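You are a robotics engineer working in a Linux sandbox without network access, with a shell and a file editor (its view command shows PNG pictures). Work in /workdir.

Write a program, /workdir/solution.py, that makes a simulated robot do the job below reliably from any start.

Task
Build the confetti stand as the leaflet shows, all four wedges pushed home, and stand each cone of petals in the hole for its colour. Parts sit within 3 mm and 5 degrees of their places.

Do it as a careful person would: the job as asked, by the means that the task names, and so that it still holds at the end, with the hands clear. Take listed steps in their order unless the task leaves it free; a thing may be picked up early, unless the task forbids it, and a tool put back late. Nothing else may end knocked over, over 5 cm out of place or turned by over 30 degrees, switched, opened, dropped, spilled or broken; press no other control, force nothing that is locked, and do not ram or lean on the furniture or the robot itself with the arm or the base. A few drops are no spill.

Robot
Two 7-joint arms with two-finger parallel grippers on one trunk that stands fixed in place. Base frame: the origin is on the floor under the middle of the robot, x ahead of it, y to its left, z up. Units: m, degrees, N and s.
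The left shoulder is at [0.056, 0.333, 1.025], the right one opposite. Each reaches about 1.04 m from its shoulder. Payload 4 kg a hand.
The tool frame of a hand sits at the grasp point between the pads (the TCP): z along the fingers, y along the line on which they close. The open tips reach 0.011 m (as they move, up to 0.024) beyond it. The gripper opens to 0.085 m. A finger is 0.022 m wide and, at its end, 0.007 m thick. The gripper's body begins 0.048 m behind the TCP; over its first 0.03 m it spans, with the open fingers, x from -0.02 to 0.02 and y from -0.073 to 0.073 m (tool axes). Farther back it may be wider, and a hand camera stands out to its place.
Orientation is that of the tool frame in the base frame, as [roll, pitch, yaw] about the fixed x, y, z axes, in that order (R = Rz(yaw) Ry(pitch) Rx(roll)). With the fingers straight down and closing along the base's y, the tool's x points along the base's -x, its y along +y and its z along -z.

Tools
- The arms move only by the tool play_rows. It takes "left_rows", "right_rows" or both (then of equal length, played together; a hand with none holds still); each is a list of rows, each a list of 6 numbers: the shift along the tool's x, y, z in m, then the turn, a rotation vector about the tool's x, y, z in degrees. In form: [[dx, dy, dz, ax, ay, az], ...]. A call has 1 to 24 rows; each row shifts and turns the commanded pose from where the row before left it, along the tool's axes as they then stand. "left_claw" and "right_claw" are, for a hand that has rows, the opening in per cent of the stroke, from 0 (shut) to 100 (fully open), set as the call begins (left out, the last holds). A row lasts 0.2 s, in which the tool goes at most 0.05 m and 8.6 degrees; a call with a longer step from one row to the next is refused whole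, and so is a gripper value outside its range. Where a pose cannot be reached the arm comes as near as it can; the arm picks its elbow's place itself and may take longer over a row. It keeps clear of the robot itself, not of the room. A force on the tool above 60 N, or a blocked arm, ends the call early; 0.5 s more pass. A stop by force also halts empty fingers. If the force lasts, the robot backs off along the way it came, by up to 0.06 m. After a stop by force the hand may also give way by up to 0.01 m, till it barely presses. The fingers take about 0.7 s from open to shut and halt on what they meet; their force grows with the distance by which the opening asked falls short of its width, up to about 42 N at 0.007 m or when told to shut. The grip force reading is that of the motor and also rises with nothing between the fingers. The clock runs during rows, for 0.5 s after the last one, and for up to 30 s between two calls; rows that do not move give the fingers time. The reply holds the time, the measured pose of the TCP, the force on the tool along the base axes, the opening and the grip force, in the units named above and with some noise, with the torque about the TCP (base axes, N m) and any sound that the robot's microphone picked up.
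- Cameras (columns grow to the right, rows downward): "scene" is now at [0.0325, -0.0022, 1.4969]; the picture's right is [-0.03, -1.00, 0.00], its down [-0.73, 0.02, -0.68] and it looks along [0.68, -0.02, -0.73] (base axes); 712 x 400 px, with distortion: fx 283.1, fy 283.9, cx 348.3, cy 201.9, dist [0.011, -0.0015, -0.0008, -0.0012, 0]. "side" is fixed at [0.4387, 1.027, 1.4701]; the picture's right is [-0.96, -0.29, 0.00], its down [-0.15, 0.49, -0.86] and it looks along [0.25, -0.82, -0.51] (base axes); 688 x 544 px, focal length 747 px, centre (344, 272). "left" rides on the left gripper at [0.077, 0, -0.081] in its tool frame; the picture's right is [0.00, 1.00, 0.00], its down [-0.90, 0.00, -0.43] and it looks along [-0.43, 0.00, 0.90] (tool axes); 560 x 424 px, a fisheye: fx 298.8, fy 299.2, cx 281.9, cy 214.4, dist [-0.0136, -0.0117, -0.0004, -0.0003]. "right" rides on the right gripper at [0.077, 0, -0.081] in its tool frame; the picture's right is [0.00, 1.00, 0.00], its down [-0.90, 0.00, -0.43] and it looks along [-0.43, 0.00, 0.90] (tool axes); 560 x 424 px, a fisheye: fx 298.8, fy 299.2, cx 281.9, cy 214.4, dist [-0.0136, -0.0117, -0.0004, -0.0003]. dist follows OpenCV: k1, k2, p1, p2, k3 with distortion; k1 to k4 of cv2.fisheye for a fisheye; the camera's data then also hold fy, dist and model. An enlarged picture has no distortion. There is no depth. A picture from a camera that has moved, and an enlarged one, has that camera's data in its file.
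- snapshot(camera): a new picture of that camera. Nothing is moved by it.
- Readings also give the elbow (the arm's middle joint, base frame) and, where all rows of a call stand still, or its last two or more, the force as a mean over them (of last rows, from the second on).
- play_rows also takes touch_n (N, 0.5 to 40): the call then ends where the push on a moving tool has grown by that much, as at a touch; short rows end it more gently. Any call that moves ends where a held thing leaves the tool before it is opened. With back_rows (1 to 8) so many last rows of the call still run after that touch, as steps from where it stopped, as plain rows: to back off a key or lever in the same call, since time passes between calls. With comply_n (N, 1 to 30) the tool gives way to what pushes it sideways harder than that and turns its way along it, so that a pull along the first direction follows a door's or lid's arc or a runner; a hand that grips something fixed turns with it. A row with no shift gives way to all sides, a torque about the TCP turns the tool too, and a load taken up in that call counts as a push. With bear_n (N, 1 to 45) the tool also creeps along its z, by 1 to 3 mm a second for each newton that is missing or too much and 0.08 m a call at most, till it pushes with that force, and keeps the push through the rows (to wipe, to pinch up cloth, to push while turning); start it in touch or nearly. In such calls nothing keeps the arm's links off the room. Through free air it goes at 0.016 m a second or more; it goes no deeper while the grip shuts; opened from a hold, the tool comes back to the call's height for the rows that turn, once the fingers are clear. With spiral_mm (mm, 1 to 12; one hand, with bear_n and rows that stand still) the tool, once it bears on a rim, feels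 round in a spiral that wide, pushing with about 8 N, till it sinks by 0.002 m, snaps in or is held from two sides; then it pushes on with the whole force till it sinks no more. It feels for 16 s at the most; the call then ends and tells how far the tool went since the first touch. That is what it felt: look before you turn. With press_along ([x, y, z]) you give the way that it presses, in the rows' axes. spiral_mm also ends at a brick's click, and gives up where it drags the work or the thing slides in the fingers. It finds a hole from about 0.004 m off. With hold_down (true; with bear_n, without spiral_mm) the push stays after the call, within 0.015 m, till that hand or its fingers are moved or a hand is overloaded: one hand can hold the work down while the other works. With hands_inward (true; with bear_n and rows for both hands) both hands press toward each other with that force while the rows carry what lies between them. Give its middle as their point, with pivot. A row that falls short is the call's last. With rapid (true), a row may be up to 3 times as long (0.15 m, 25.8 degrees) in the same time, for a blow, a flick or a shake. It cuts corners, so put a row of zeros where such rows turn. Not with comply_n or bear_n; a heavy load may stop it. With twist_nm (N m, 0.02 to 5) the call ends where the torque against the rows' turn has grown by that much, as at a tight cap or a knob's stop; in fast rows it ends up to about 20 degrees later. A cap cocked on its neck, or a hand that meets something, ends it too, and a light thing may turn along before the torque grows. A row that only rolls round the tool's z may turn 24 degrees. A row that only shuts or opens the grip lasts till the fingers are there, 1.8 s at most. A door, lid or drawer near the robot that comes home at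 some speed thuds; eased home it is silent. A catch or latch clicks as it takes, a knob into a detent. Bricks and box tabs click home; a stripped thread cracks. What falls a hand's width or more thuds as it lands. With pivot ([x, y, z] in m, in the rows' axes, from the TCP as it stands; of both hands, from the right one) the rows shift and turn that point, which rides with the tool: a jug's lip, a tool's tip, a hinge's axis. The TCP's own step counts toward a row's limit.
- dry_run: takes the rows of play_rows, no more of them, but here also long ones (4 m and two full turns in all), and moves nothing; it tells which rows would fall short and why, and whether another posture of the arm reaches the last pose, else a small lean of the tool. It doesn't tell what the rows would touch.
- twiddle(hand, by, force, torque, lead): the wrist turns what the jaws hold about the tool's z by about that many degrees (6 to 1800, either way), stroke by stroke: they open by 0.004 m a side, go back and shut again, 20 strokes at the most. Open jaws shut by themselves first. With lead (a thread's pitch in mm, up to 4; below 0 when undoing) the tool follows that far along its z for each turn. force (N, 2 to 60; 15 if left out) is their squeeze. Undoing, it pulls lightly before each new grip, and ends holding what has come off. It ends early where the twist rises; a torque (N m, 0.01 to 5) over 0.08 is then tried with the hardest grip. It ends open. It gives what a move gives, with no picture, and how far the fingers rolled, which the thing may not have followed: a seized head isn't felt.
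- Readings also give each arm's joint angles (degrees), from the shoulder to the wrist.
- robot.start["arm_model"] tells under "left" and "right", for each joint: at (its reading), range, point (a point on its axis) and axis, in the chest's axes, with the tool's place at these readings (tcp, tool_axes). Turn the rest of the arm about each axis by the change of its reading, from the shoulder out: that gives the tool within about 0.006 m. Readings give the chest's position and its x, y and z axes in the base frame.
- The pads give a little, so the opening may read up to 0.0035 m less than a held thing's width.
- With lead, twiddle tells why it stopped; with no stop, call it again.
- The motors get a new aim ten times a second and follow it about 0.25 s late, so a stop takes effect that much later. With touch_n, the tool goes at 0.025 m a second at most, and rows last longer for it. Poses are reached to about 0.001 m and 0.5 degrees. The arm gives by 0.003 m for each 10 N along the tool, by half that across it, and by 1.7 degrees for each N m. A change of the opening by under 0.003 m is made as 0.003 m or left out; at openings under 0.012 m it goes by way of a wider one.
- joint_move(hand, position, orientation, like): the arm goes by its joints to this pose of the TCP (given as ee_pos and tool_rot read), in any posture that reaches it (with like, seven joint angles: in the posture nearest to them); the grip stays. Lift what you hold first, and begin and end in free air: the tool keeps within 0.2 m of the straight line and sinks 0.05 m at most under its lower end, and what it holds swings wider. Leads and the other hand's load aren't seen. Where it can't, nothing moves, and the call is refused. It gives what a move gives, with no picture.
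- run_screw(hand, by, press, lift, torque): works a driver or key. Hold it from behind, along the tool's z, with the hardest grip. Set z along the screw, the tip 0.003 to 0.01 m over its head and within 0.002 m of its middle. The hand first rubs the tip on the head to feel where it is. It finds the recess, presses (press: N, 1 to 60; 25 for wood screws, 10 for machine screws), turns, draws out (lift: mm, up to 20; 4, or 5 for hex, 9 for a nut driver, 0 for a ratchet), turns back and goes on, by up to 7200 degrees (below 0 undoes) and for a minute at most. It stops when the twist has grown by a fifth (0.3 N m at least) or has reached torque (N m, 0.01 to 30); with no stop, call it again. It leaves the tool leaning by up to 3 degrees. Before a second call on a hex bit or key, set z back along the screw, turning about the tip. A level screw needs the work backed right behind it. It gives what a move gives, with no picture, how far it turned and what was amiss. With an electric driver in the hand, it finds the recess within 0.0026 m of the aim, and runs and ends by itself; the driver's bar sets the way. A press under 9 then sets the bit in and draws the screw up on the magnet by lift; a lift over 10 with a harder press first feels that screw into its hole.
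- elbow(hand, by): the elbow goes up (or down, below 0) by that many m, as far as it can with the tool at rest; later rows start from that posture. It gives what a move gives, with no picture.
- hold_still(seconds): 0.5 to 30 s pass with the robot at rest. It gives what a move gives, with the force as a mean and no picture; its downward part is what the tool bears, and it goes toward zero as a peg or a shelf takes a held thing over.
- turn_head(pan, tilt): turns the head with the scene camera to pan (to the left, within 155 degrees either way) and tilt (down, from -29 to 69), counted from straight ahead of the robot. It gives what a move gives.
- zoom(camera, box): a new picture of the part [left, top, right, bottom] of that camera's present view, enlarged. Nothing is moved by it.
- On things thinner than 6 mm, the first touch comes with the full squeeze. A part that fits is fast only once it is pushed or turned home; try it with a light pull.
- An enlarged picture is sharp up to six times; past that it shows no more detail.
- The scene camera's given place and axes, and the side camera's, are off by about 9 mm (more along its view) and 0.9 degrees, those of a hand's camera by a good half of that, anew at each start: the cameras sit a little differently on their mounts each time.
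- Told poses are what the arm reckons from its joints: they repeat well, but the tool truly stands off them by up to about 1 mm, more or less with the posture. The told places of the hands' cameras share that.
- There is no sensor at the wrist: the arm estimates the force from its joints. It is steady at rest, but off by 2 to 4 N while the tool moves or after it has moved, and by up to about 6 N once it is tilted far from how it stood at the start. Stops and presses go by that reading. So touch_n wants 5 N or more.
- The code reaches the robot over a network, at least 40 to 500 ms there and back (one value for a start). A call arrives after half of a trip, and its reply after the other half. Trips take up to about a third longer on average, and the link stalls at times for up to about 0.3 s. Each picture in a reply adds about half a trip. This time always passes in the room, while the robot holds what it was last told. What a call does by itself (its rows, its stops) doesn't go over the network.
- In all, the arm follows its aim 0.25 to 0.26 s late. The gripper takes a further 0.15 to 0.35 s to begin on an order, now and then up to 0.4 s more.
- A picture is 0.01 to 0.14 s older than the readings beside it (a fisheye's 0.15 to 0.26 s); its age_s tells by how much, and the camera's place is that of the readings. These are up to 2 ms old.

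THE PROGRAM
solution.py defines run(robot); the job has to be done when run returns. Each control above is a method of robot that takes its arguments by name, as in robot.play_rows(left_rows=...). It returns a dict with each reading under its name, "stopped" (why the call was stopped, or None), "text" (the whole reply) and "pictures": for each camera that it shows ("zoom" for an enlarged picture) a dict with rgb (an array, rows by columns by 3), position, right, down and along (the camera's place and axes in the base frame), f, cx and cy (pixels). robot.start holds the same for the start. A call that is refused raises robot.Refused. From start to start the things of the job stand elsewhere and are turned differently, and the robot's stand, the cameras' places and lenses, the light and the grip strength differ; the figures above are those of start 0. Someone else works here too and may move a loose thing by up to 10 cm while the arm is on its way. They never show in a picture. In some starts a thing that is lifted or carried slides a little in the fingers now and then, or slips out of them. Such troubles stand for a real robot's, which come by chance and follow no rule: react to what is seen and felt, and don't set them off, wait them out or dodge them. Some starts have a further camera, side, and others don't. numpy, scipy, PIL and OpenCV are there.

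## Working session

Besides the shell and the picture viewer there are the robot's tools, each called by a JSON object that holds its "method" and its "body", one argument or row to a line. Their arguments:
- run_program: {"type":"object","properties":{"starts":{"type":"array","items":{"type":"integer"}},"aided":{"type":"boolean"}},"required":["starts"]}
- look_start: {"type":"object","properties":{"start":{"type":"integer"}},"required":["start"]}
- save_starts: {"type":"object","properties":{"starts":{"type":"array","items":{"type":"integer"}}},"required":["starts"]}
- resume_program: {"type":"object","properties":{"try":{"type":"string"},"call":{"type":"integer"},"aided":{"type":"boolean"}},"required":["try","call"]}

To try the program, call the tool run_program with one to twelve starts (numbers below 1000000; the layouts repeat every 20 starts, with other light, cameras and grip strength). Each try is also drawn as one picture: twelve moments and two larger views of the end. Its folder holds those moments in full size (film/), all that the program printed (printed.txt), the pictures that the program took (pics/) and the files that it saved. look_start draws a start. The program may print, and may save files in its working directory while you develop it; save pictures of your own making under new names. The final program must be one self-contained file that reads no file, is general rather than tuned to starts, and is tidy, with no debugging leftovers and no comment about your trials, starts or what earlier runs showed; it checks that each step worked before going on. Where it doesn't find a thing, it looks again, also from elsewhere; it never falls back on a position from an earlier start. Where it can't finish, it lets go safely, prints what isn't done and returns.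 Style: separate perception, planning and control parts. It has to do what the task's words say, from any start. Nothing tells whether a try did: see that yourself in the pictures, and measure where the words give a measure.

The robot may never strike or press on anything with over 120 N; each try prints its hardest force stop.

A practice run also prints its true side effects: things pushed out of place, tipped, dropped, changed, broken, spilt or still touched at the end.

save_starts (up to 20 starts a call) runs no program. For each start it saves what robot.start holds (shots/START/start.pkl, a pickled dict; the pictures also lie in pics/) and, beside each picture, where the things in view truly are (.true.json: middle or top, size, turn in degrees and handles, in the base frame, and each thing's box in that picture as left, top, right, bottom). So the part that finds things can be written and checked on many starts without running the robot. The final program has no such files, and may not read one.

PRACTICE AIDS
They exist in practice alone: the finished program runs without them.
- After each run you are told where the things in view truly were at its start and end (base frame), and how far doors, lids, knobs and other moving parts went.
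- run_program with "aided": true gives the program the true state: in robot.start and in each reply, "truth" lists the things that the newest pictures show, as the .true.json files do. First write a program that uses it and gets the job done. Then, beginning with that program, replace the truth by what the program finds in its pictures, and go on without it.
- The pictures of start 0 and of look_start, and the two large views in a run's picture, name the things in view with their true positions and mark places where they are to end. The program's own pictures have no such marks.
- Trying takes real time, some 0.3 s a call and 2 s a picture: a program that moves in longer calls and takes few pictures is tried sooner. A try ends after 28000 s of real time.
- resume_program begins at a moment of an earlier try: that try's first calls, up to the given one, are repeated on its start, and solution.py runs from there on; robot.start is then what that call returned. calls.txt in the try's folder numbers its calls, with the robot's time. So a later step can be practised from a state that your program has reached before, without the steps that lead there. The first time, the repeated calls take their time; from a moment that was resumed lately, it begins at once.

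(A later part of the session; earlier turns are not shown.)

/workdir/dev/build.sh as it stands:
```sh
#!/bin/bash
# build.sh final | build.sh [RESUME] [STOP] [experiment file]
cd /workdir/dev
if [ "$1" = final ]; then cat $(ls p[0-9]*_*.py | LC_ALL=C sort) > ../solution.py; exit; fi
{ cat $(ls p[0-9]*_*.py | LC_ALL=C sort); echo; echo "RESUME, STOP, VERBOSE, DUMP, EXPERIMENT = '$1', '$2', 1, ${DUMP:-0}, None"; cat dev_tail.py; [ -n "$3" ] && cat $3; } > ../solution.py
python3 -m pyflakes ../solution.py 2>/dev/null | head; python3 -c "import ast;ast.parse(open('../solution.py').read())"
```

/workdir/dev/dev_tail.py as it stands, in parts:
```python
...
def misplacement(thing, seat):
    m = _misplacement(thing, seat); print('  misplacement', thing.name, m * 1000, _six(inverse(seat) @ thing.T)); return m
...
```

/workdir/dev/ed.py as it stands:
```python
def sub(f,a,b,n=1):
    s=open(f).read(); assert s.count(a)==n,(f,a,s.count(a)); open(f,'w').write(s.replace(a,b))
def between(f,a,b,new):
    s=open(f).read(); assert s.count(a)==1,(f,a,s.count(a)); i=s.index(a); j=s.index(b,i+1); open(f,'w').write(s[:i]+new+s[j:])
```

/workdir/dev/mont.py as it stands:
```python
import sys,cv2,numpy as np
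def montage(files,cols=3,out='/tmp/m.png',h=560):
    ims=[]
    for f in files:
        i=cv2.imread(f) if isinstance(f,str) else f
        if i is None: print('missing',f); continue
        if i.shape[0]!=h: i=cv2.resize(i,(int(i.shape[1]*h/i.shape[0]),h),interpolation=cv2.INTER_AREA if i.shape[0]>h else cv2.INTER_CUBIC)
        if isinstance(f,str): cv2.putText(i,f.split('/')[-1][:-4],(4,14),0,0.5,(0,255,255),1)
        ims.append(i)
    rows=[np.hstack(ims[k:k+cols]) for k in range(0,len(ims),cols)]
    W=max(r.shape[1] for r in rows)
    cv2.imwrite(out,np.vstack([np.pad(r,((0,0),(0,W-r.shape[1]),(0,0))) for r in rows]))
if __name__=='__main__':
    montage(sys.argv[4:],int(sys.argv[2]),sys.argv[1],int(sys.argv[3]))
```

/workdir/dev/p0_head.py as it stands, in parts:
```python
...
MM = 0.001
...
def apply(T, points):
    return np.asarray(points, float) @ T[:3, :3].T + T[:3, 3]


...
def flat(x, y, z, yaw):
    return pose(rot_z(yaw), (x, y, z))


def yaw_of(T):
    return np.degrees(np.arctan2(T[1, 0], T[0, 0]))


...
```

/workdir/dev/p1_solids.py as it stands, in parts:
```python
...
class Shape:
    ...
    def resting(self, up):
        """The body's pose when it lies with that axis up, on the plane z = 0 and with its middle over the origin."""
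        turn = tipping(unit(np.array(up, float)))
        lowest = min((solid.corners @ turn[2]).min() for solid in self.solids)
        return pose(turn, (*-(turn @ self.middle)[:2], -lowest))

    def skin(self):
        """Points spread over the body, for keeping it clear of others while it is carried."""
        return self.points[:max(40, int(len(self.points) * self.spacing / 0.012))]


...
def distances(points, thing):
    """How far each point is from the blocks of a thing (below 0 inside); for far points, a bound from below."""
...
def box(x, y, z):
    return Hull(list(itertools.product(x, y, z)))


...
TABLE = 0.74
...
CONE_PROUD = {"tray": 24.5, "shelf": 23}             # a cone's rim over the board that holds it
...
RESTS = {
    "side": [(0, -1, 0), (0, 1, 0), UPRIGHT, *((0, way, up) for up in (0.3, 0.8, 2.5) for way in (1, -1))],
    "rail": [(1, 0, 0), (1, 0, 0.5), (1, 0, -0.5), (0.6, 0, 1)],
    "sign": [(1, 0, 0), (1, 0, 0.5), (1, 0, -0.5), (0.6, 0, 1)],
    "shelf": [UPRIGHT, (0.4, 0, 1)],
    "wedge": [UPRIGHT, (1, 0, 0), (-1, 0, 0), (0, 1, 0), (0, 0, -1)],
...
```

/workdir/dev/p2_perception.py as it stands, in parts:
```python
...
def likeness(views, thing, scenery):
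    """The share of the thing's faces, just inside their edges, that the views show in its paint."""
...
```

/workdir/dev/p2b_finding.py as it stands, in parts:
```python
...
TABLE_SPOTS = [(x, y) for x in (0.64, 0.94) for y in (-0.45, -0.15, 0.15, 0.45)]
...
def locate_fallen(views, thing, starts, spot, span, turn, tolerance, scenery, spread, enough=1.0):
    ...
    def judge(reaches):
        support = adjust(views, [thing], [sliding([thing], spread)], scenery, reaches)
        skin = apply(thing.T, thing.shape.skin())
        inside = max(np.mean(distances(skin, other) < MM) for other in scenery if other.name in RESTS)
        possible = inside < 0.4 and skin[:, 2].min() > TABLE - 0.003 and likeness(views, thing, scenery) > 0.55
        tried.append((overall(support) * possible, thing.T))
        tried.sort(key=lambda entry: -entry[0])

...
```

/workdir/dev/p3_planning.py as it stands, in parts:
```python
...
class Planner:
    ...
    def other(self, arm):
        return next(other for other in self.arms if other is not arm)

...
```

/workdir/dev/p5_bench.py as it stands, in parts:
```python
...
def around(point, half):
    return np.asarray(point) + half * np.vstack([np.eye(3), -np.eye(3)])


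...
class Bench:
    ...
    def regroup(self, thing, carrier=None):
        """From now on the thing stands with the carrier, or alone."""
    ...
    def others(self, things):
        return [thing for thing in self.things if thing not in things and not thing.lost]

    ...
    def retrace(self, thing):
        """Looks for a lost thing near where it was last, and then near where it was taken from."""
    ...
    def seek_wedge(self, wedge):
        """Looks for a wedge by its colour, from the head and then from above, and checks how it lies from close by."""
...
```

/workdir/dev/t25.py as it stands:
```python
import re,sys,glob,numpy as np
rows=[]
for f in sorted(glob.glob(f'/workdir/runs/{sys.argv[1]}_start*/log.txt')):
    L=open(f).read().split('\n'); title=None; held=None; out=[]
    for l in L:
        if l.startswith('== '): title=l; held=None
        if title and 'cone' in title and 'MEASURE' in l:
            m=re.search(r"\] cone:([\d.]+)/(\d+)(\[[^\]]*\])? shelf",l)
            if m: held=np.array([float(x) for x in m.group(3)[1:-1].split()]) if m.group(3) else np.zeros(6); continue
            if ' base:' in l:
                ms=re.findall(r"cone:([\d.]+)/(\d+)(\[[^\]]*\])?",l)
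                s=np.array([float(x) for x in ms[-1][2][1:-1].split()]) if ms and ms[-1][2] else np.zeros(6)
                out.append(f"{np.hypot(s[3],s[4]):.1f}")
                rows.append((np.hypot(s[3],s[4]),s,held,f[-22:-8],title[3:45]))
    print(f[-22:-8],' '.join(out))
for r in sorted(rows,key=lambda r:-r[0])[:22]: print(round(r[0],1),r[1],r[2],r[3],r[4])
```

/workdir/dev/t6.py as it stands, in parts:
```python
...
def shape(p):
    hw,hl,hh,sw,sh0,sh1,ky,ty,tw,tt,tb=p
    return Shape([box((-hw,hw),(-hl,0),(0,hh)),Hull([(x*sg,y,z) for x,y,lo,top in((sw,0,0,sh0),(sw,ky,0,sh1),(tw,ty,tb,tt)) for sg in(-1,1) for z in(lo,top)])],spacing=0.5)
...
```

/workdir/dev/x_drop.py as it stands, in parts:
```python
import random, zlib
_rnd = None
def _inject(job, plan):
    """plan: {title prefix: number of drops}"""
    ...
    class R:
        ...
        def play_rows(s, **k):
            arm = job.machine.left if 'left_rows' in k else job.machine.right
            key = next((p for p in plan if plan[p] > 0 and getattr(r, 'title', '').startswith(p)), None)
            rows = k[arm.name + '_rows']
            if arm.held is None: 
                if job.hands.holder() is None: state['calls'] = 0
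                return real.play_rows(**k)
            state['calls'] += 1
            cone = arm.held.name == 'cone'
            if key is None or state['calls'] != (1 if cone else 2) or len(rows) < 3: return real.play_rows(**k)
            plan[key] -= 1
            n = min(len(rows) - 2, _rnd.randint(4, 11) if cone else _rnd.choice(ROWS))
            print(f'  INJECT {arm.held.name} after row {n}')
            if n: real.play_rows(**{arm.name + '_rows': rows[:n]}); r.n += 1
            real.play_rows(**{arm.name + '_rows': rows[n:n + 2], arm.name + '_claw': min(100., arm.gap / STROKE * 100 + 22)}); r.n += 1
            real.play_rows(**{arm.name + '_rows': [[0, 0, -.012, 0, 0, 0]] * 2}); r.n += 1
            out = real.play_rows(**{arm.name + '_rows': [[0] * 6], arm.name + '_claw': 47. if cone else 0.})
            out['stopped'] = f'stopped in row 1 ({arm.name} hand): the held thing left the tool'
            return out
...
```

```bash
cd /workdir/dev; python3 - <<'E'
from ed import *
between('p5_bench.py','    def retrace(self, thing):','        region = around(spot, radius + 0.12)','''    def retrace(self, thing):
        """Looks for a lost thing near where it was last and where it was taken from, and then all over the table."""
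        before, places = thing.T, []
        for T in [before] + [thing.origin] * (thing.origin is not None and thing.origin is not before):
            middle = apply(T, thing.shape.middle)
            way = thing.lost_at - middle
            places.append((T, middle + way * min(0.5, 0.06 / (np.linalg.norm(way[:2]) + MM))))
        nearest_first = sorted(TABLE_SPOTS, key=lambda spot: np.linalg.norm(spot - thing.lost_at[:2]))
        places += [(before, np.r_[spot, TABLE]) for spot in [thing.lost_at[:2], *nearest_first]]
        if self.seek_wedge(thing) if thing.name == "wedge" else any(self.seek(thing, *place) for place in places):
            thing.lost_at = None
            if misplacement(thing, before).max() > 3 * MM:
                self.regroup(thing)
        else:
            thing.T = before

    def seek(self, thing, standing, spot):
        """Looks round a spot for a plate or a cone, from the head and from above: as it stood, or however it fell."""
        scenery, radius, thing.T = self.others([thing]), thing.shape.radius, standing
''')
E
sed -n '/def retrace/,/def seek_wedge/p' p5_bench.py
cat > x_d2.py <<'E'
SEED, ROWS = 0, (0, 1, 2, 3, 4, 5)
PLAN = {'cone 2 from the right on the upper': 1, 'cone 4 from the right on the upper': 1, 'cone 1 from the right on the lower': 1, 'cone 3 from the right on the lower': 1, 'cone 5 from the right on the lower': 1}
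E
sed -n 1,40p x_drop.py | grep -n "state\['calls'\]"
```

```text
    def retrace(self, thing):
        """Looks for a lost thing near where it was last and where it was taken from, and then all over the table."""
        before, places = thing.T, []
        for T in [before] + [thing.origin] * (thing.origin is not None and thing.origin is not before):
            middle = apply(T, thing.shape.middle)
            way = thing.lost_at - middle
            places.append((T, middle + way * min(0.5, 0.06 / (np.linalg.norm(way[:2]) + MM))))
        nearest_first = sorted(TABLE_SPOTS, key=lambda spot: np.linalg.norm(spot - thing.lost_at[:2]))
        places += [(before, np.r_[spot, TABLE]) for spot in [thing.lost_at[:2], *nearest_first]]
        if self.seek_wedge(thing) if thing.name == "wedge" else any(self.seek(thing, *place) for place in places):
            thing.lost_at = None
            if misplacement(thing, before).max() > 3 * MM:
                self.regroup(thing)
        else:
            thing.T = before

    def seek(self, thing, standing, spot):
        """Looks round a spot for a plate or a cone, from the head and from above: as it stood, or however it fell."""
        scenery, radius, thing.T = self.others([thing]), thing.shape.radius, standing
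        region = around(spot, radius + 0.12)
        region[:, 2] = np.clip(region[:, 2], TABLE, TABLE + 0.2)
        views = self.views(["scene"], region)
        cameras = self.hover(np.r_[spot[:2], TABLE + 0.04], 0.42)
        views += self.views(cameras, region)
        for view in views:
            view.explain(scenery, thing.paint)
        tolerance = min(0.006, radius / 18)
        if locate_fallen(views, thing, [standing], thing.middle, 0.02, 10, tolerance / 2, scenery, ANYHOW) < 0.65:
            starts = [flat(0, 0, TABLE + rise, yaw_of(standing)) @ thing.shape.resting(up)
                      for up in RESTS[thing.name] for rise in (0.002, 0.018)] + [standing]
            if locate_fallen(views, thing, starts, spot, 0.14, 180, tolerance, scenery, ANYHOW, 0.76) < 0.5:
                return False
        views = self.views(["scene", *cameras], surroundings([thing], 0.01))
        adjust(views, [thing], [sliding([thing], ANYHOW)], scenery, NEAR)
        if misplacement(thing, thing.laid).max() < 3.5 * MM:
            thing.T = thing.laid
        return thing.name != "sign" or face_sign(views[::-1], thing, scenery)

    def seek_wedge(self, wedge):
17:                if job.hands.holder() is None: state['calls'] = 0
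19:            state['calls'] += 1
21:            if key is None or state['calls'] != (1 if cone else 2) or len(rows) < 3: return real.play_rows(**k)
```

```bash
cd /workdir/dev; python3 - <<'E'
from ed import *
sub('x_drop.py',"            if key is None or state['calls'] != (1 if cone else 2) or len(rows) < 3: return real.play_rows(**k)","            if state['calls'] == 1: state['when'] = _rnd.choice(WHEN) if cone else 2\n            if key is None or state['calls'] != state['when'] or len(rows) < 3: return real.play_rows(**k)")
sub('x_drop.py',"_rnd.randint(4, 11) if cone else _rnd.choice(ROWS))","(_rnd.randint(4, 12) if state['when'] == 1 else _rnd.randint(0, 6)) if cone else _rnd.choice(ROWS))")
sub('x_drop.py',"_rnd = None\ndef","_rnd, WHEN = None, (1, 2)\ndef")
E
cat x_drop.py x_d2.py > /tmp/x.py; DUMP=1 ./build.sh 026_start33/ck0398.pkl "" /tmp/x.py
```

```text
(no output)
```

{"method": "resume_program", "body": {
  "try": "026_start33",
  "call": 398
}}

```text
start 33: the program ran to its end; ended at 1509 s after 428 calls; force stops 0; side effects: none; picture: runs/029_start33/film.png
truly, at the start (base frame, m): stand base middle [0.796, -0.002, 0.751], turned -86.0 degrees; stand side middle [0.729, -0.223, 0.845], turned -92.0 degrees; stand side middle [0.726, -0.283, 0.845], turned -92.0 degrees; front rail middle [0.717, -0.388, 0.761], turned 10.0 degrees; sign board middle [0.726, -0.437, 0.772], turned 10.0 degrees; cone shelf middle [0.536, 0.016, 0.758], turned -93.0 degrees; locking wedge middle [0.527, -0.237, 0.747], turned 66.0 degrees; locking wedge middle [0.511, -0.335, 0.747], turned -82.0 degrees; cone shelf middle [0.622, 0.011, 0.758], turned -93.0 degrees; locking wedge middle [0.573, -0.243, 0.747], turned 104.0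 degrees; locking wedge middle [0.6, -0.311, 0.747], turned -84.0 degrees; confetti cone middle [0.66, 0.424, 0.802], turned -75.0 degrees; confetti cone middle [0.748, 0.373, 0.802], turned -25.0 degrees; confetti cone middle [0.59, 0.406, 0.802], turned 25.0 degrees; confetti cone middle [0.696, 0.285, 0.802], turned 75.0 degrees; confetti cone middle [0.817, 0.391, 0.802], turned 125.0 degrees
truly, at the end (base frame, m): stand base middle [0.796, -0.002, 0.751], turned -86.0 degrees; stand side middle [0.784, 0.132, 0.847], turned -86.0 degrees; stand side middle [0.803, -0.137, 0.847], turned -86.0 degrees; front rail middle [0.716, -0.008, 0.787], turned 94.0 degrees; sign board middle [0.871, 0.003, 0.947], turned 94.0 degrees; cone shelf middle [0.824, 0.0, 0.892], turned -86.0 degrees; locking wedge middle [0.75, 0.131, 0.864], turned 94.0 degrees; locking wedge middle [0.77, -0.141, 0.864], turned -86.0 degrees; cone shelf middle [0.759, -0.005, 0.852], turned -86.0 degrees; locking wedge middle [0.814, 0.137, 0.904], turned 95.0 degrees; locking wedge middle [0.835, -0.136, 0.904], turned -86.0 degrees; confetti cone middle [0.829, -0.047, 0.865], turned -71.0 degrees; confetti cone middle [0.757, 0.043, 0.825], turned -21.0 degrees; confetti cone middle [0.833, -0.095, 0.865], turned 28.0 degrees; confetti cone middle [0.764, -0.053, 0.825], turned 79.0 degrees; confetti cone middle [0.766, -0.099, 0.825], turned 132.0 degrees
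cone 2 from the right on the upper shelf: the cone slipped out of the fingers
cone 4 from the right on the upper shelf: the cone slipped out of the fingers
cone 1 from the right on the lower shelf: the cone slipped out of the fingers
cone 3 from the right on the lower shelf: the cone slipped out of the fingers
cone 5 from the right on the lower shelf: the hands can't get at the part
cone 5 from the right on the lower shelf: the hands can't get at the part
cone 5 from the right on the lower shelf: the hands can't get at the part
cone 5 from the right on the lower shelf: the hands can't get at the part
cone 5 from the right on the lower shelf: the hands can't get at the part
cone 5 from the right on the lower shelf: the hands can't get at the part
cone 5 from the right on the lower shelf: the hands can't get at the part
cone 5 from the right on the lower shelf: the hands can't get at the part
cone 5 from the right on the lower shelf: the hands can't get at the part
cone 5 from the right on the lower shelf: the hands can't get at the part
cone 5 from the right on the lower shelf: the hands can't get at the part
cone 5 from the right on the lower shelf: the hands can't get at the part
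cone 5 from the right on the lower shelf: the hands can't get at the part
cone 5 from the right on the lower shelf: the hands can't get at the part
Not done: cone 5 from the right on the lower shelf
== end t=1325 calls=826 real=1617 left: 1
```

```bash
cd /workdir; grep -n "INJECT\|SEEK\|FALLEN\|RECOVERED\|PICK\|^cone\|== cone" runs/029_start33/log.txt | cut -c1-200 | head -70; python3 dev/t25.py 029 | head -3
```

```text
1:== cone 1 from the right on the upper shelf at call 398 t=0 real=628
2:  PICK cone   ('left', array([ -3.9,   4.7,   5.1, 133.1, -62.1,  62.1]), array([590.8, 407.3, 856.5,   0. ,   0. ,  -0.1])) (1s)
24:== cone 2 from the right on the upper shelf at call 423 t=778 real=680
25:  PICK cone   ('left', array([ -3.1,   5.3,   5.1, 125. , -72.1,  58.3]), array([628.1, 268. , 856.8,   0.1,  -0.1,  -0.1])) (1s)
35:  INJECT cone after row 6
37:cone 2 from the right on the upper shelf: the cone slipped out of the fingers
47:  FALLEN 1 cone 0.0 [629.2 247.1 862.8   3.2 -10.5 -43.2] ['scene', 'left'] (1s)
48:  FALLEN 2 cone 0.83 [641.7 118.2 778.6  56.2 -49.6  60.1] ['scene', 'left'] (8s)
50:  SEEK cone   True (18s)
52:  RECOVERED cone[642.  118.2 778.5  58.6 -45.2  53.9] moved 170
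53:  PICK cone   ('left', array([ -3.1,   5.3,   5.1, 125. , -72.1,  58.3]), array([661.4, 426.5, 856.7,  -0.1,   0. ,  -0.2])) (1s)
73:== cone 3 from the right on the upper shelf at call 474 t=874 real=790
74:  PICK cone   ('left', array([ -3.1,   5.3,   5.1, 125. , -72.1,  58.3]), array([609.9, 337.7, 856.8,  -0.1,  -0.1,  -0.2])) (1s)
94:== cone 4 from the right on the upper shelf at call 497 t=913 real=833
95:  PICK cone   ('left', array([ -3.1,   5.3,   5.1, 125. , -72.1,  58.3]), array([766.9, 305.5, 856.6,   0. ,   0. ,  -0.2])) (1s)
105:  INJECT cone after row 4
107:cone 4 from the right on the upper shelf: the cone slipped out of the fingers
117:  FALLEN 3 cone 0.0 [761.  310.7 853.6  -6.1  13.2  -3.4] ['scene', 'left'] (0s)
118:  FALLEN 4 cone 0.57 [812.3 390.9 859.5   0.3   8.3  50.7] ['scene', 'left'] (7s)
120:  SEEK cone   True (18s)
122:  RECOVERED cone[812.  390.3 860.3   0.7   7.2  51.4] moved 96
123:  PICK cone   ('left', array([ -3.1,   5.3,   5.1, 125. , -72.1,  58.3]), array([641.8, 118.4, 778.5,  70.9,  -0. , -10.9])) (1s)
143:== cone 5 from the right on the upper shelf at call 549 t=1003 real=937
144:  PICK cone   ('left', array([ -2.6,   3.1,   6.9, 147.5, -68.8,  39.5]), array([679.4, 356.2, 856.6,  -0.1,   0.2,  -0.1])) (0s)
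163:== cone 1 from the right on the lower shelf at call 571 t=1040 real=979
164:  PICK cone   ('left', array([ -3.3,   3.9,   6.1, 140.6, -65.6,  51.2]), array([812. , 390.3, 860.3,   1.6,   7.2,  66.4])) (0s)
173:  INJECT cone after row 11
175:cone 1 from the right on the lower shelf: the cone slipped out of the fingers
184:  FALLEN 5 cone 0.0 [813.6 393.6 859.5   2.5   8.3  65. ] ['scene', 'left'] (0s)
185:  FALLEN 6 cone 0.21 [ 706.1  289.5  768.   -82.6  -36.5 -101.5] ['scene', 'left'] (7s)
186:  SEEK cone   False (12s)
188:  FALLEN 7 cone 0.0 [815.6 392.3 859.9  -1.3   4.2  70.7] ['scene', 'left'] (0s)
189:  FALLEN 8 cone 0.24 [620.  222.6 757.9  82.6  67.2 -78.2] ['scene', 'left'] (8s)
190:  SEEK cone   False (15s)
192:  FALLEN 9 cone 0.0 [812.6 390.9 859.   -1.1   6.4  63.4] ['scene', 'left'] (0s)
193:  FALLEN 10 cone 0.8 [805.6 496.9 778.3  12.3 -79.6  14.2] ['scene', 'left'] (14s)
195:  SEEK cone   True (31s)
197:  RECOVERED cone[805.2 497.  778.4  16.6 -78.9   8.9] moved 135
198:  PICK cone   ('left', array([ -3.3,   3.9,   6.1, 140.6, -65.6,  51.2]), array([818.4, 393.1, 856.6,   0. ,   0. ,  -0.1])) (0s)
218:== cone 2 from the right on the lower shelf at call 626 t=1151 real=1123
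219:  PICK cone   ('left', array([ -2.6,   4.5,   6.1, 132.4, -76.4,  48.2]), array([698.2, 286. , 857. ,   0. ,  -0.3,  -0.2])) (0s)
243:== cone 3 from the right on the lower shelf at call 653 t=1193 real=1169
244:  PICK cone   ('left', array([ -2.6,   4.5,   6.1, 132.4, -76.4,  48.2]), array([731. , 444.7, 856.8,  -0.1,   0.1,  -0.1])) (0s)
253:  INJECT cone after row 9
255:cone 3 from the right on the lower shelf: the cone slipped out of the fingers
265:  FALLEN 11 cone 0.76 [728.7 442.7 857.8   2.7  -3.6   9.2] ['scene', 'left'] (0s)
267:  SEEK cone   True (6s)
269:  RECOVERED cone[728.8 442.6 858.1   2.8  -3.4   9.7] moved 3
270:  PICK cone   ('left', array([ -2.6,   4.5,   6.1, 132.4, -76.4,  48.2]), array([728.8, 442.6, 858.1,   2.8,  -3.4,   9.7])) (0s)
295:== cone 4 from the right on the lower shelf at call 709 t=1278 real=1266
296:  PICK cone   ('left', array([ -3.1,   5.3,   5.1, 125. , -72.1,  58.3]), array([748.7, 374.1, 856.8,   0.2,   0. ,   4.5])) (0s)
315:== cone 5 from the right on the lower shelf at call 731 t=1316 real=1306
316:  PICK cone   None (1s)
317:  PICK_TO_PASS cone   None (0s)
318:cone 5 from the right on the lower shelf: the hands can't get at the part
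327:  RECOVERED cone[804.7 494.1 778.4  14.5 -79.3   6.3] moved 3
328:  PICK cone   None (1s)
329:  PICK_TO_PASS cone   None (0s)
330:cone 5 from the right on the lower shelf: the hands can't get at the part
337:  RECOVERED
338:  PICK cone   None (1s)
339:  PICK_TO_PASS cone   None (0s)
340:cone 5 from the right on the lower shelf: the hands can't get at the part
347:  RECOVERED
348:  PICK cone   None (1s)
349:  PICK_TO_PASS cone   None (0s)
350:cone 5 from the right on the lower shelf: the hands can't get at the part
357:  RECOVERED
358:  PICK cone   None (1s)
359:  PICK_TO_PASS cone   None (0s)
ns/029_start33 0.9 0.0 0.0 0.0 0.0 0.0 0.2 0.7 0.0 0.0 0.0
0.9 [-1.2  0.2  0.5  0.2 -0.9 -0.1] [ 1.1  0.3  1.6 -0.1  1.3  0.1] ns/029_start33 cone 1 from the right on the upper shelf a
0.7 [-1.1  0.3  0.1 -0.  -0.7 -0.3] [ 0.3  0.5  0.5 -0.2  0.6  0. ] ns/029_start33 cone 3 from the right on the lower shelf a
```

View /workdir/runs/029_start33/film.png

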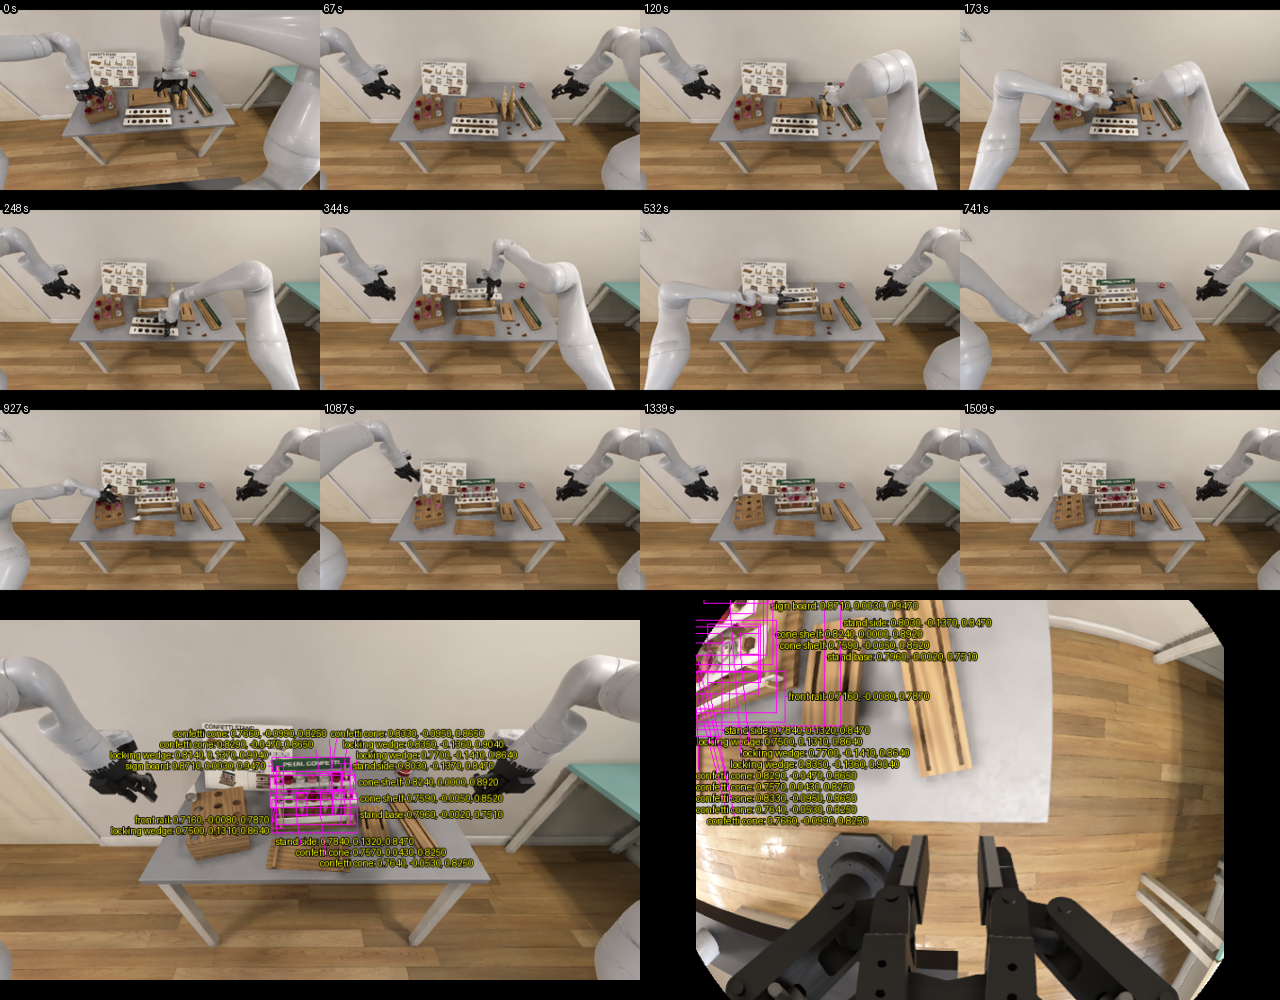

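```bash
cd /workdir/dev; cat off.py | head -40; ls ../runs/029_start33/*.pkl | grep -v "/[mv]0" | tr '\n' ' '
```

```text
"""offline: load the program's parts and saved views"""
import pickle,glob,json,sys,time,os,copy
for _f in sorted(glob.glob('/workdir/dev/p[0-9]*_*.py')): exec(compile(open(_f).read(),_f,'exec'))
from mont import montage
np.set_printoptions(suppress=True,precision=3,linewidth=170)
def mkview(d):
    v=View.__new__(View); v.__dict__.update(d); v.cache={}; return v
def survey(f):
    o=pickle.load(open(f,'rb'))
    return {k:(mkview(v) if k not in('scene','truth') else v) for k,v in o.items()}
def draw(v,things,scale=1,scenery=(),limit=1500):
    im=cv2.resize(v.rgb[:,:,::-1],None,fx=scale,fy=scale,interpolation=cv2.INTER_CUBIC)
    for t in things:
        for u in visible_edges(v,t,[*things,*scenery],limit)[1]:
            cv2.circle(im,tuple(np.round(((u+0.5)*scale-0.5)*16).astype(int).tolist()),8,(0,255,0),-1,cv2.LINE_AA,4)
    return im
_mk=mkview
def mkview(d):
    v=_mk(d)
    if not hasattr(v,'told'): v.told=v.T.copy()
    v.explained=np.zeros(v.rgb.shape[:2],np.uint8)
    return v
def group(name):
    shape,h,yaw,parts=KIT[name]; T=flat(0,0,TABLE+h,yaw)
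    return [Thing(name,shape,T)]+[Thing(n,s,T@p) for n,s,p in parts]
def six(T): return np.r_[T[:3,3]*1000,np.degrees(rotvec(T[:3,:3]))].round(2)
def calibrated(s,run='009'):
    o=survey(f'/workdir/runs/{run}_start{s}/survey.pkl'); m,Ts=pickle.load(open(f'/tmp/c{s}.pkl','rb')); G={}
    for k,v in o.items():
        if isinstance(v,View): v.T=v.told@m[v.camera]
    for n in KIT:
        G[n]=group(n)
        if n in Ts: move_all(G[n],Ts[n]@inverse(G[n][0].T))
    return o,G
def ortho(v,T,lo,hi,res,axes='xy',val=0):
    a,b=['xyz'.index(k) for k in axes]; c=3-a-b
    U,W=np.meshgrid(np.arange(lo[0],hi[0],res if hi[0]>lo[0] else -res),np.arange(hi[1],lo[1],-res))
    P=np.zeros(U.shape+(3,)); P[...,a]=U;P[...,b]=W;P[...,c]=val
    uv=v.project(apply(T,P*MM)).astype(np.float32)
    return cv2.remap(v.rgb,uv,None,cv2.INTER_CUBIC)[:,:,::-1].copy()
../runs/029_start33/ck0398.pkl ../runs/029_start33/ck0423.pkl ../runs/029_start33/ck0474.pkl ../runs/029_start33/ck0497.pkl ../runs/029_start33/ck0549.pkl ../runs/029_start33/ck0571.pkl ../runs/029_start33/ck0626.pkl ../runs/029_start33/ck0653.pkl ../runs/029_start33/ck0709.pkl ../runs/029_start33/ck0731.pkl ../runs/029_start33/ck0776.pkl ../runs/029_start33/end0826.pkl ../runs/029_start33/f0001.pkl ../runs/029_start33/f0002.pkl ../runs/029_start33/f0003.pkl ../runs/029_start33/f0004.pkl ../runs/029_start33/f0005.pkl ../runs/029_start33/f0006.pkl ../runs/029_start33/f0007.pkl ../runs/029_start33/f0008.pkl ../runs/029_start33/f0009.pkl ../runs/029_start33/f0010.pkl ../runs/029_start33/f0011.pkl ../runs/029_start33/moves.pkl ../runs/029_start33/rc0437.pkl ../runs/029_start33/rc0511.pkl ../runs/029_start33/rc0584.pkl ../runs/029_start33/rc0666.pkl ../runs/029_start33/rc0731.pkl ../runs/029_start33/rc0740.pkl ../runs/029_start33/rc0747.pkl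 ../runs/029_start33/rc0754.pkl ../runs/029_start33/rc0761.pkl ../runs/029_start33/rc0768.pkl ../runs/029_start33/rc0776.pkl ../runs/029_start33/rc0783.pkl ../runs/029_start33/rc0790.pkl ../runs/029_start33/rc0797.pkl ../runs/029_start33/rc0804.pkl ../runs/029_start33/rc0811.pkl ../runs/029_start33/rc0818.pkl 
```

View /workdir/runs/029_start33/f0010.jpg

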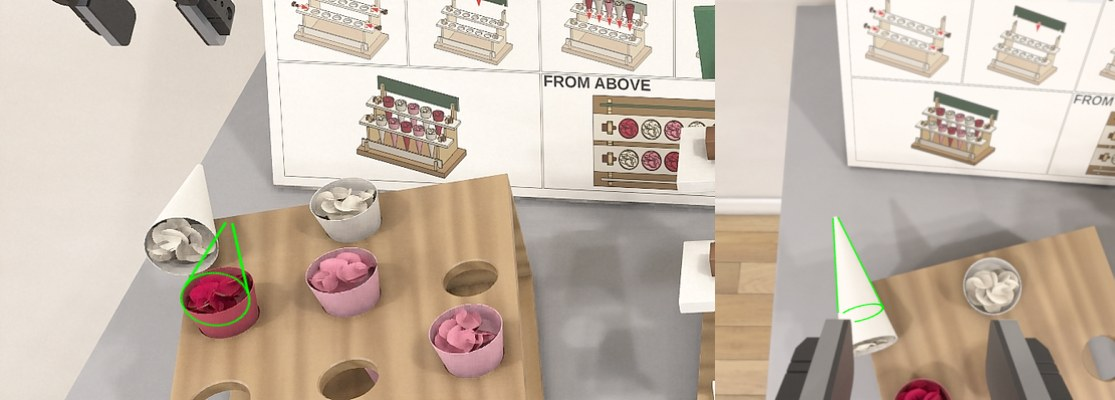

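```bash
cd /workdir/dev; cat t19.py; grep -n "92" p1_solids.py; sed -n 196,279p p1_solids.py
```

```text
from off import *
import off
ims=[]
for f in sys.argv[1:]:
    views,thing,starts,a=load(f); spot,span,turn,tol,scenery,spread=a[:6]
    standing=starts[0] if len(a)==6 else starts[-1]; tolerance=min(0.006,thing.shape.radius/18)
    t=time.time(); thing.T=standing
    s=locate_fallen(views,thing,[flat(0,0,TABLE+rise,yaw_of(standing))@thing.shape.resting(up) for up in RESTS[thing.name] for rise in (0.002,0.018)]+[standing],spot,0.14,180,tolerance,scenery,ANYHOW,0.76)
    print(f,round(s,2),six(thing.T),round(time.time()-t),flush=True)
    ims.append(np.hstack([cv2.resize(x,(x.shape[1]*400//x.shape[0],400)) for v in views for x in (draw(v,[thing],1,scenery),)]))
w=max(i.shape[1] for i in ims); cv2.imwrite('/tmp/a.jpg',np.vstack([np.pad(i,((0,0),(0,w-i.shape[1]),(0,0))) for i in ims]))
256:TRAY = Shape([Plate(rectangle(0, 0, 138, 100.5), (86, 92)), box((-138, -132), (-100.5, 100.5), (0, 86)),
258:             [((-138, 138), (-100.5, 100.5), (0, 92), 0)])
274:    "tray": (TRAY, 0, 0, [("cone", CONE, shift(x * MM, y * MM, (92 + CONE_PROUD["tray"]) * MM))

def circle(u, v, radius, count=32):
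    angles = np.arange(count) * 2 * np.pi / count
    return list(zip(u + radius * np.cos(angles), v + radius * np.sin(angles)))


def bevelled(u, half, start, end, bevel, at_start):
    """A notch (bevelled where it starts) or a tab (bevelled where it ends) on an edge that runs along u."""
    way = np.sign(end - start)
    if at_start:
        flank = [(half + bevel[0], start), (half, start + way * bevel[1]), (half, end)]
    else:
        flank = [(half, start), (half, end - way * bevel[1]), (half - bevel[0], end)]
    return [(u - du, v) for du, v in flank] + [(u + du, v) for du, v in flank[::-1]]


# The kit, in mm. The stand's frame sits on top of the base: x to the back, y along the shelves.
TABLE = 0.74
SPAN = 135                                           # from the middle to each side
TIERS = {"lower": (-34, 86), "upper": (31, 126)}     # a tab's x and the shoulder under it
SHELF_THICKNESS, TAB_HEIGHT, TENON_DEPTH = 9, 29, 14
RAIL_NOTCH, SIGN_NOTCH = (-78, 20), (78, 169.4)      # x and floor of the notches in a side
NOTCH_DEPTH, BOARD_NOTCH_DEPTH = 16, 10
HOLES = [96, 48, 0, -48, -96]                        # along a shelf, from left to right as the robot sees it
CONE_PROUD = {"tray": 24.5, "shelf": 23}             # a cone's rim over the board that holds it
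TRAY_SPOTS = [(72 * i - 108, 72 * j) for i in range(3) for j in (1, 0, -1)] + [(108, 0)]


def make_side():
    (low_x, low_z), (up_x, up_z) = TIERS["lower"], TIERS["upper"]
    outline = [(-90, 0), (-90, 36), *bevelled(RAIL_NOTCH[0], 3, 36, RAIL_NOTCH[1], (2, 3), True), (-66, 36),
               (-66, low_z), *bevelled(low_x, 12, low_z, low_z + TAB_HEIGHT, (3, 3), False), (-0.8, low_z),
               (-0.8, up_z), *bevelled(up_x, 12, up_z, up_z + TAB_HEIGHT, (3, 3), False), (66.2, up_z),
               (66.2, 185), *bevelled(SIGN_NOTCH[0], 3, 185, SIGN_NOTCH[1], (2, 3), True), (90, 185),
               (90, 0), *bevelled(0, 40, 0, -TENON_DEPTH, (2, 2), False)[::-1]]
    holes = [rectangle(x, z + 13.7, 4.5, 5) for x, z in TIERS.values()]
    steps = [((-90, 90), 36), ((-66, 90), low_z), ((-1, 90), up_z), ((66, 90), 185),
             *(((x - 12, x + 12), z + TAB_HEIGHT) for x, z in TIERS.values())]
    return Shape([Plate(outline, (-4.5, 4.5), "xzy", holes)], [(x, (-4.5, 4.5), (0, top), 0) for x, top in steps])


def make_board(height):
    notches = [point for y in (-SPAN, SPAN) for point in bevelled(y, 5, 0, BOARD_NOTCH_DEPTH, (2, 3), True)]
    return Shape([Plate([(-155, 0), *notches, (155, 0), (155, height), (-155, height)], (-2.5, 2.5), "yzx")])


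BASE = Shape([Plate(rectangle(0, 0, 95, 170), (-22, 0), holes=[rectangle(0, y, 41, 5.4) for y in (-SPAN, SPAN)])])
SIDE = make_side()
RAIL, SIGN = make_board(30), make_board(52)
SHELF = Shape([Plate(rectangle(0, 0, 28, 170), (-SHELF_THICKNESS, 0),
                     holes=[circle(0, y, 16.5) for y in HOLES] + [rectangle(0, y, 12.7, 5.2) for y in (-SPAN, SPAN)])])
WEDGE = Shape([box((-7.7, 7.7), (-11.8, 0), (0, 14.6)),
               Hull([(x * sign, y, z) for x, y, *levels in ((4, 0, 0, 8.4), (4, 14, 0, 8), (2.6, 18.1, 1.2, 6.4))
                     for sign in (-1, 1) for z in levels])], spacing=0.5)
CONE = Shape([Hull([(*point, 0) for point in circle(0, 0, 20.8)] + [(*point, -110) for point in circle(0, 0, 1.5)])],
             [((-r, r), (-r, r), z, r) for r, z in ((21, (-12, 0)), (19, (-40, -12)), (14, (-110, -40)))],
             spacing=1.4, keep=lambda x, y, z: z > -105)
RACK = Shape([box((-95, 95), (-50, 50), (0, 20))])
HOLDER = Shape([box((-40, 40), (-165, 165), (0, 14))])
CARRIER = Shape([box((-65, 65), (-150, 150), (0, 6)), *(box((-65, 65), (y - 6, y + 6), (6, 14)) for y in (-120, 120))])
TRAY = Shape([Plate(rectangle(0, 0, 138, 100.5), (86, 92)), box((-138, -132), (-100.5, 100.5), (0, 86)),
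              box((132, 138), (-100.5, 100.5), (0, 86)), box((-138, 138), (-100.5, 100.5), (0, 5))],
             [((-138, 138), (-100.5, 100.5), (0, 92), 0)])

# The leaflet leans back on its foot. Its last panel shows the stand from above, here with the panel's middle and scale.
SHEET_AXES = np.array([[0, -1, 0], [0, 0, 1], [-1, 0, 0]]) @ rot_y(30).T
PLAN_MIDDLE, PLAN_SCALE = np.array([100.6, 45.2]), 0.361
LEAFLET = Shape([Plate(rectangle(0, 150, 210, 150), (-0.2, 0), SHEET_AXES,
                       [rectangle(*PLAN_MIDDLE, 170 * PLAN_SCALE, 95 * PLAN_SCALE),
                        *(rectangle(u, v, 49.8, 43) for u in (-151, -50.3, 50.3, 151) for v in (138.5, 226))])],
                [((25 * k, 165), (-210, 210), (-7, 44 * (k + 1)), 0) for k in range(6)], spacing=4)

# How the kit is laid out: each carrier, its height over the table, its usual heading, and the parts on it.
KIT = {
    "carrier": (CARRIER, 0, 0, [("shelf", SHELF, shift(x * MM, 0, 0.023)) for x in (-43, 43)]),
    "base": (BASE, 0.022, 0, []),
    "rack": (RACK, 0, 0, [("side", SIDE, shift(0, y * MM, 0.020)) for y in (30, -30)]),
    "holder": (HOLDER, 0, -90, [("rail", RAIL, shift(-0.025, 0, 0.006)), ("sign", SIGN, shift(0.025, 0, 0.006))]),
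    "tray": (TRAY, 0, 0, [("cone", CONE, shift(x * MM, y * MM, (92 + CONE_PROUD["tray"]) * MM))
                          for x, y in TRAY_SPOTS]),
    "leaflet": (LEAFLET, 0.007, 0, []),
}

# Each paint's hue (the logarithms of red and of blue over green), and how far from it a picture may be.
```

```bash
cd /workdir/dev; python3 - <<'E'
from ed import *
sub('p1_solids.py','TRAY_SPOTS = ','TRAY_HEIGHT = 92\nTRAY_SPOTS = ')
sub('p1_solids.py','(92 + CONE_PROUD["tray"])','(TRAY_HEIGHT + CONE_PROUD["tray"])')
sub('p1_solids.py','(86, 92)), box(','(86, TRAY_HEIGHT)), box(')
sub('p1_solids.py','(0, 92), 0)])','(0, TRAY_HEIGHT), 0)])')
sub('p5_bench.py','''            starts = [flat(0, 0, TABLE + rise, yaw_of(standing)) @ thing.shape.resting(up)
                      for up in RESTS[thing.name] for rise in (0.002, 0.018)] + [standing]
''','''            rises = [TRAY_HEIGHT] * (thing.name == "cone") + [2, 18]
            starts = [flat(0, 0, TABLE + rise * MM, yaw_of(standing)) @ thing.shape.resting(up)
                      for up in RESTS[thing.name] for rise in rises] + [standing]
''')
sub('t19.py','for rise in (0.002,0.018)]','for rise in [0.092]*(thing.name=="cone")+[0.002,0.018]]')
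E
python3 t19.py 029_start33/f0006.pkl 029_start33/f0008.pkl 029_start33/f0002.pkl 029_start33/f0004.pkl
```

```text
029_start33/f0006.pkl 0.82 [773.08 481.79 854.87  -0.03 -82.1   28.25] 8
029_start33/f0008.pkl 0.79 [773.37 481.8  854.8   -0.03 -82.28  28.07] 9
029_start33/f0002.pkl 0.83 [641.67 118.24 778.58  56.18 -49.57  60.06] 18
029_start33/f0004.pkl 0.57 [812.26 390.92 859.49   0.28   8.26  50.72] 18
```

View /tmp/a.jpg

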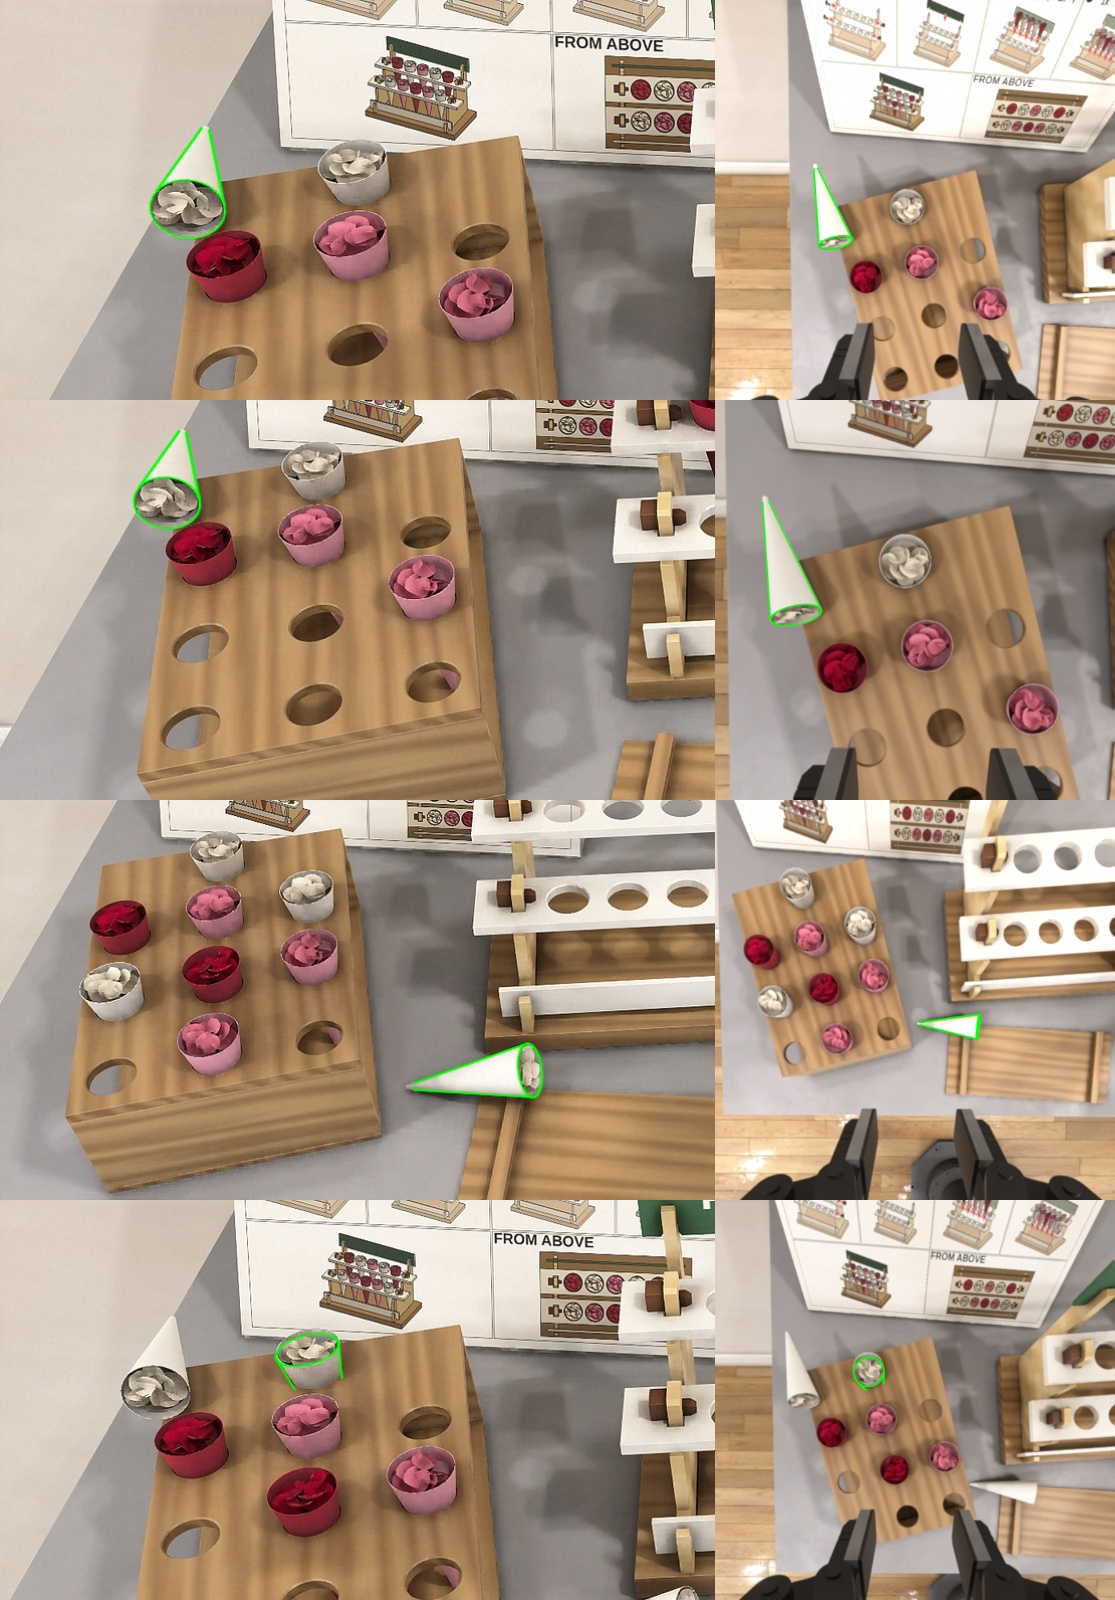

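```bash
cd /workdir/dev; python3 - <<'E'
from ed import *
sub('p2b_finding.py','''        possible = inside < 0.4 and skin[:, 2].min() > TABLE - 0.003 and likeness(views, thing, scenery) > 0.55
''','''        double = any(distances(thing.middle[None], other)[0] <= 0 for other in scenery if other.name == thing.name)
        possible = inside < 0.4 and not double and skin[:, 2].min() > TABLE - 0.003 \\
            and likeness(views, thing, scenery) > 0.55
''')
E
grep -n "^def distances" -A16 p1_solids.py; python3 t19.py 029_start33/f0004.pkl; DUMP=1 ./build.sh
```

```text
175:def distances(points, thing):
176-    """How far each point is from the blocks of a thing (below 0 inside); for far points, a bound from below."""
177-    shape = thing.shape
178-    local = apply(inverse(thing.T), points)
179-    found = np.linalg.norm(local - shape.middle, axis=1) - shape.radius
180-    near = found < 0.11
181-    beyond = np.abs(local[near, None] - shape.block_middles) - shape.block_halves
182-    sideways = beyond[..., :2] + shape.block_rounding[:, None]
183-    sideways = np.linalg.norm(np.maximum(sideways, 0), axis=2) + np.minimum(sideways.max(2), 0) - shape.block_rounding
184-    both = np.stack([sideways, beyond[..., 2]], 2)
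185-    found[near] = (np.linalg.norm(np.maximum(both, 0), axis=2) + np.minimum(both.max(2), 0)).min(1)
186-    return found
187-
188-
189-def box(x, y, z):
190-    return Hull(list(itertools.product(x, y, z)))
191-
029_start33/f0004.pkl 0.49 [871.62 535.78 820.54 -36.64  97.49  25.41] 18
```

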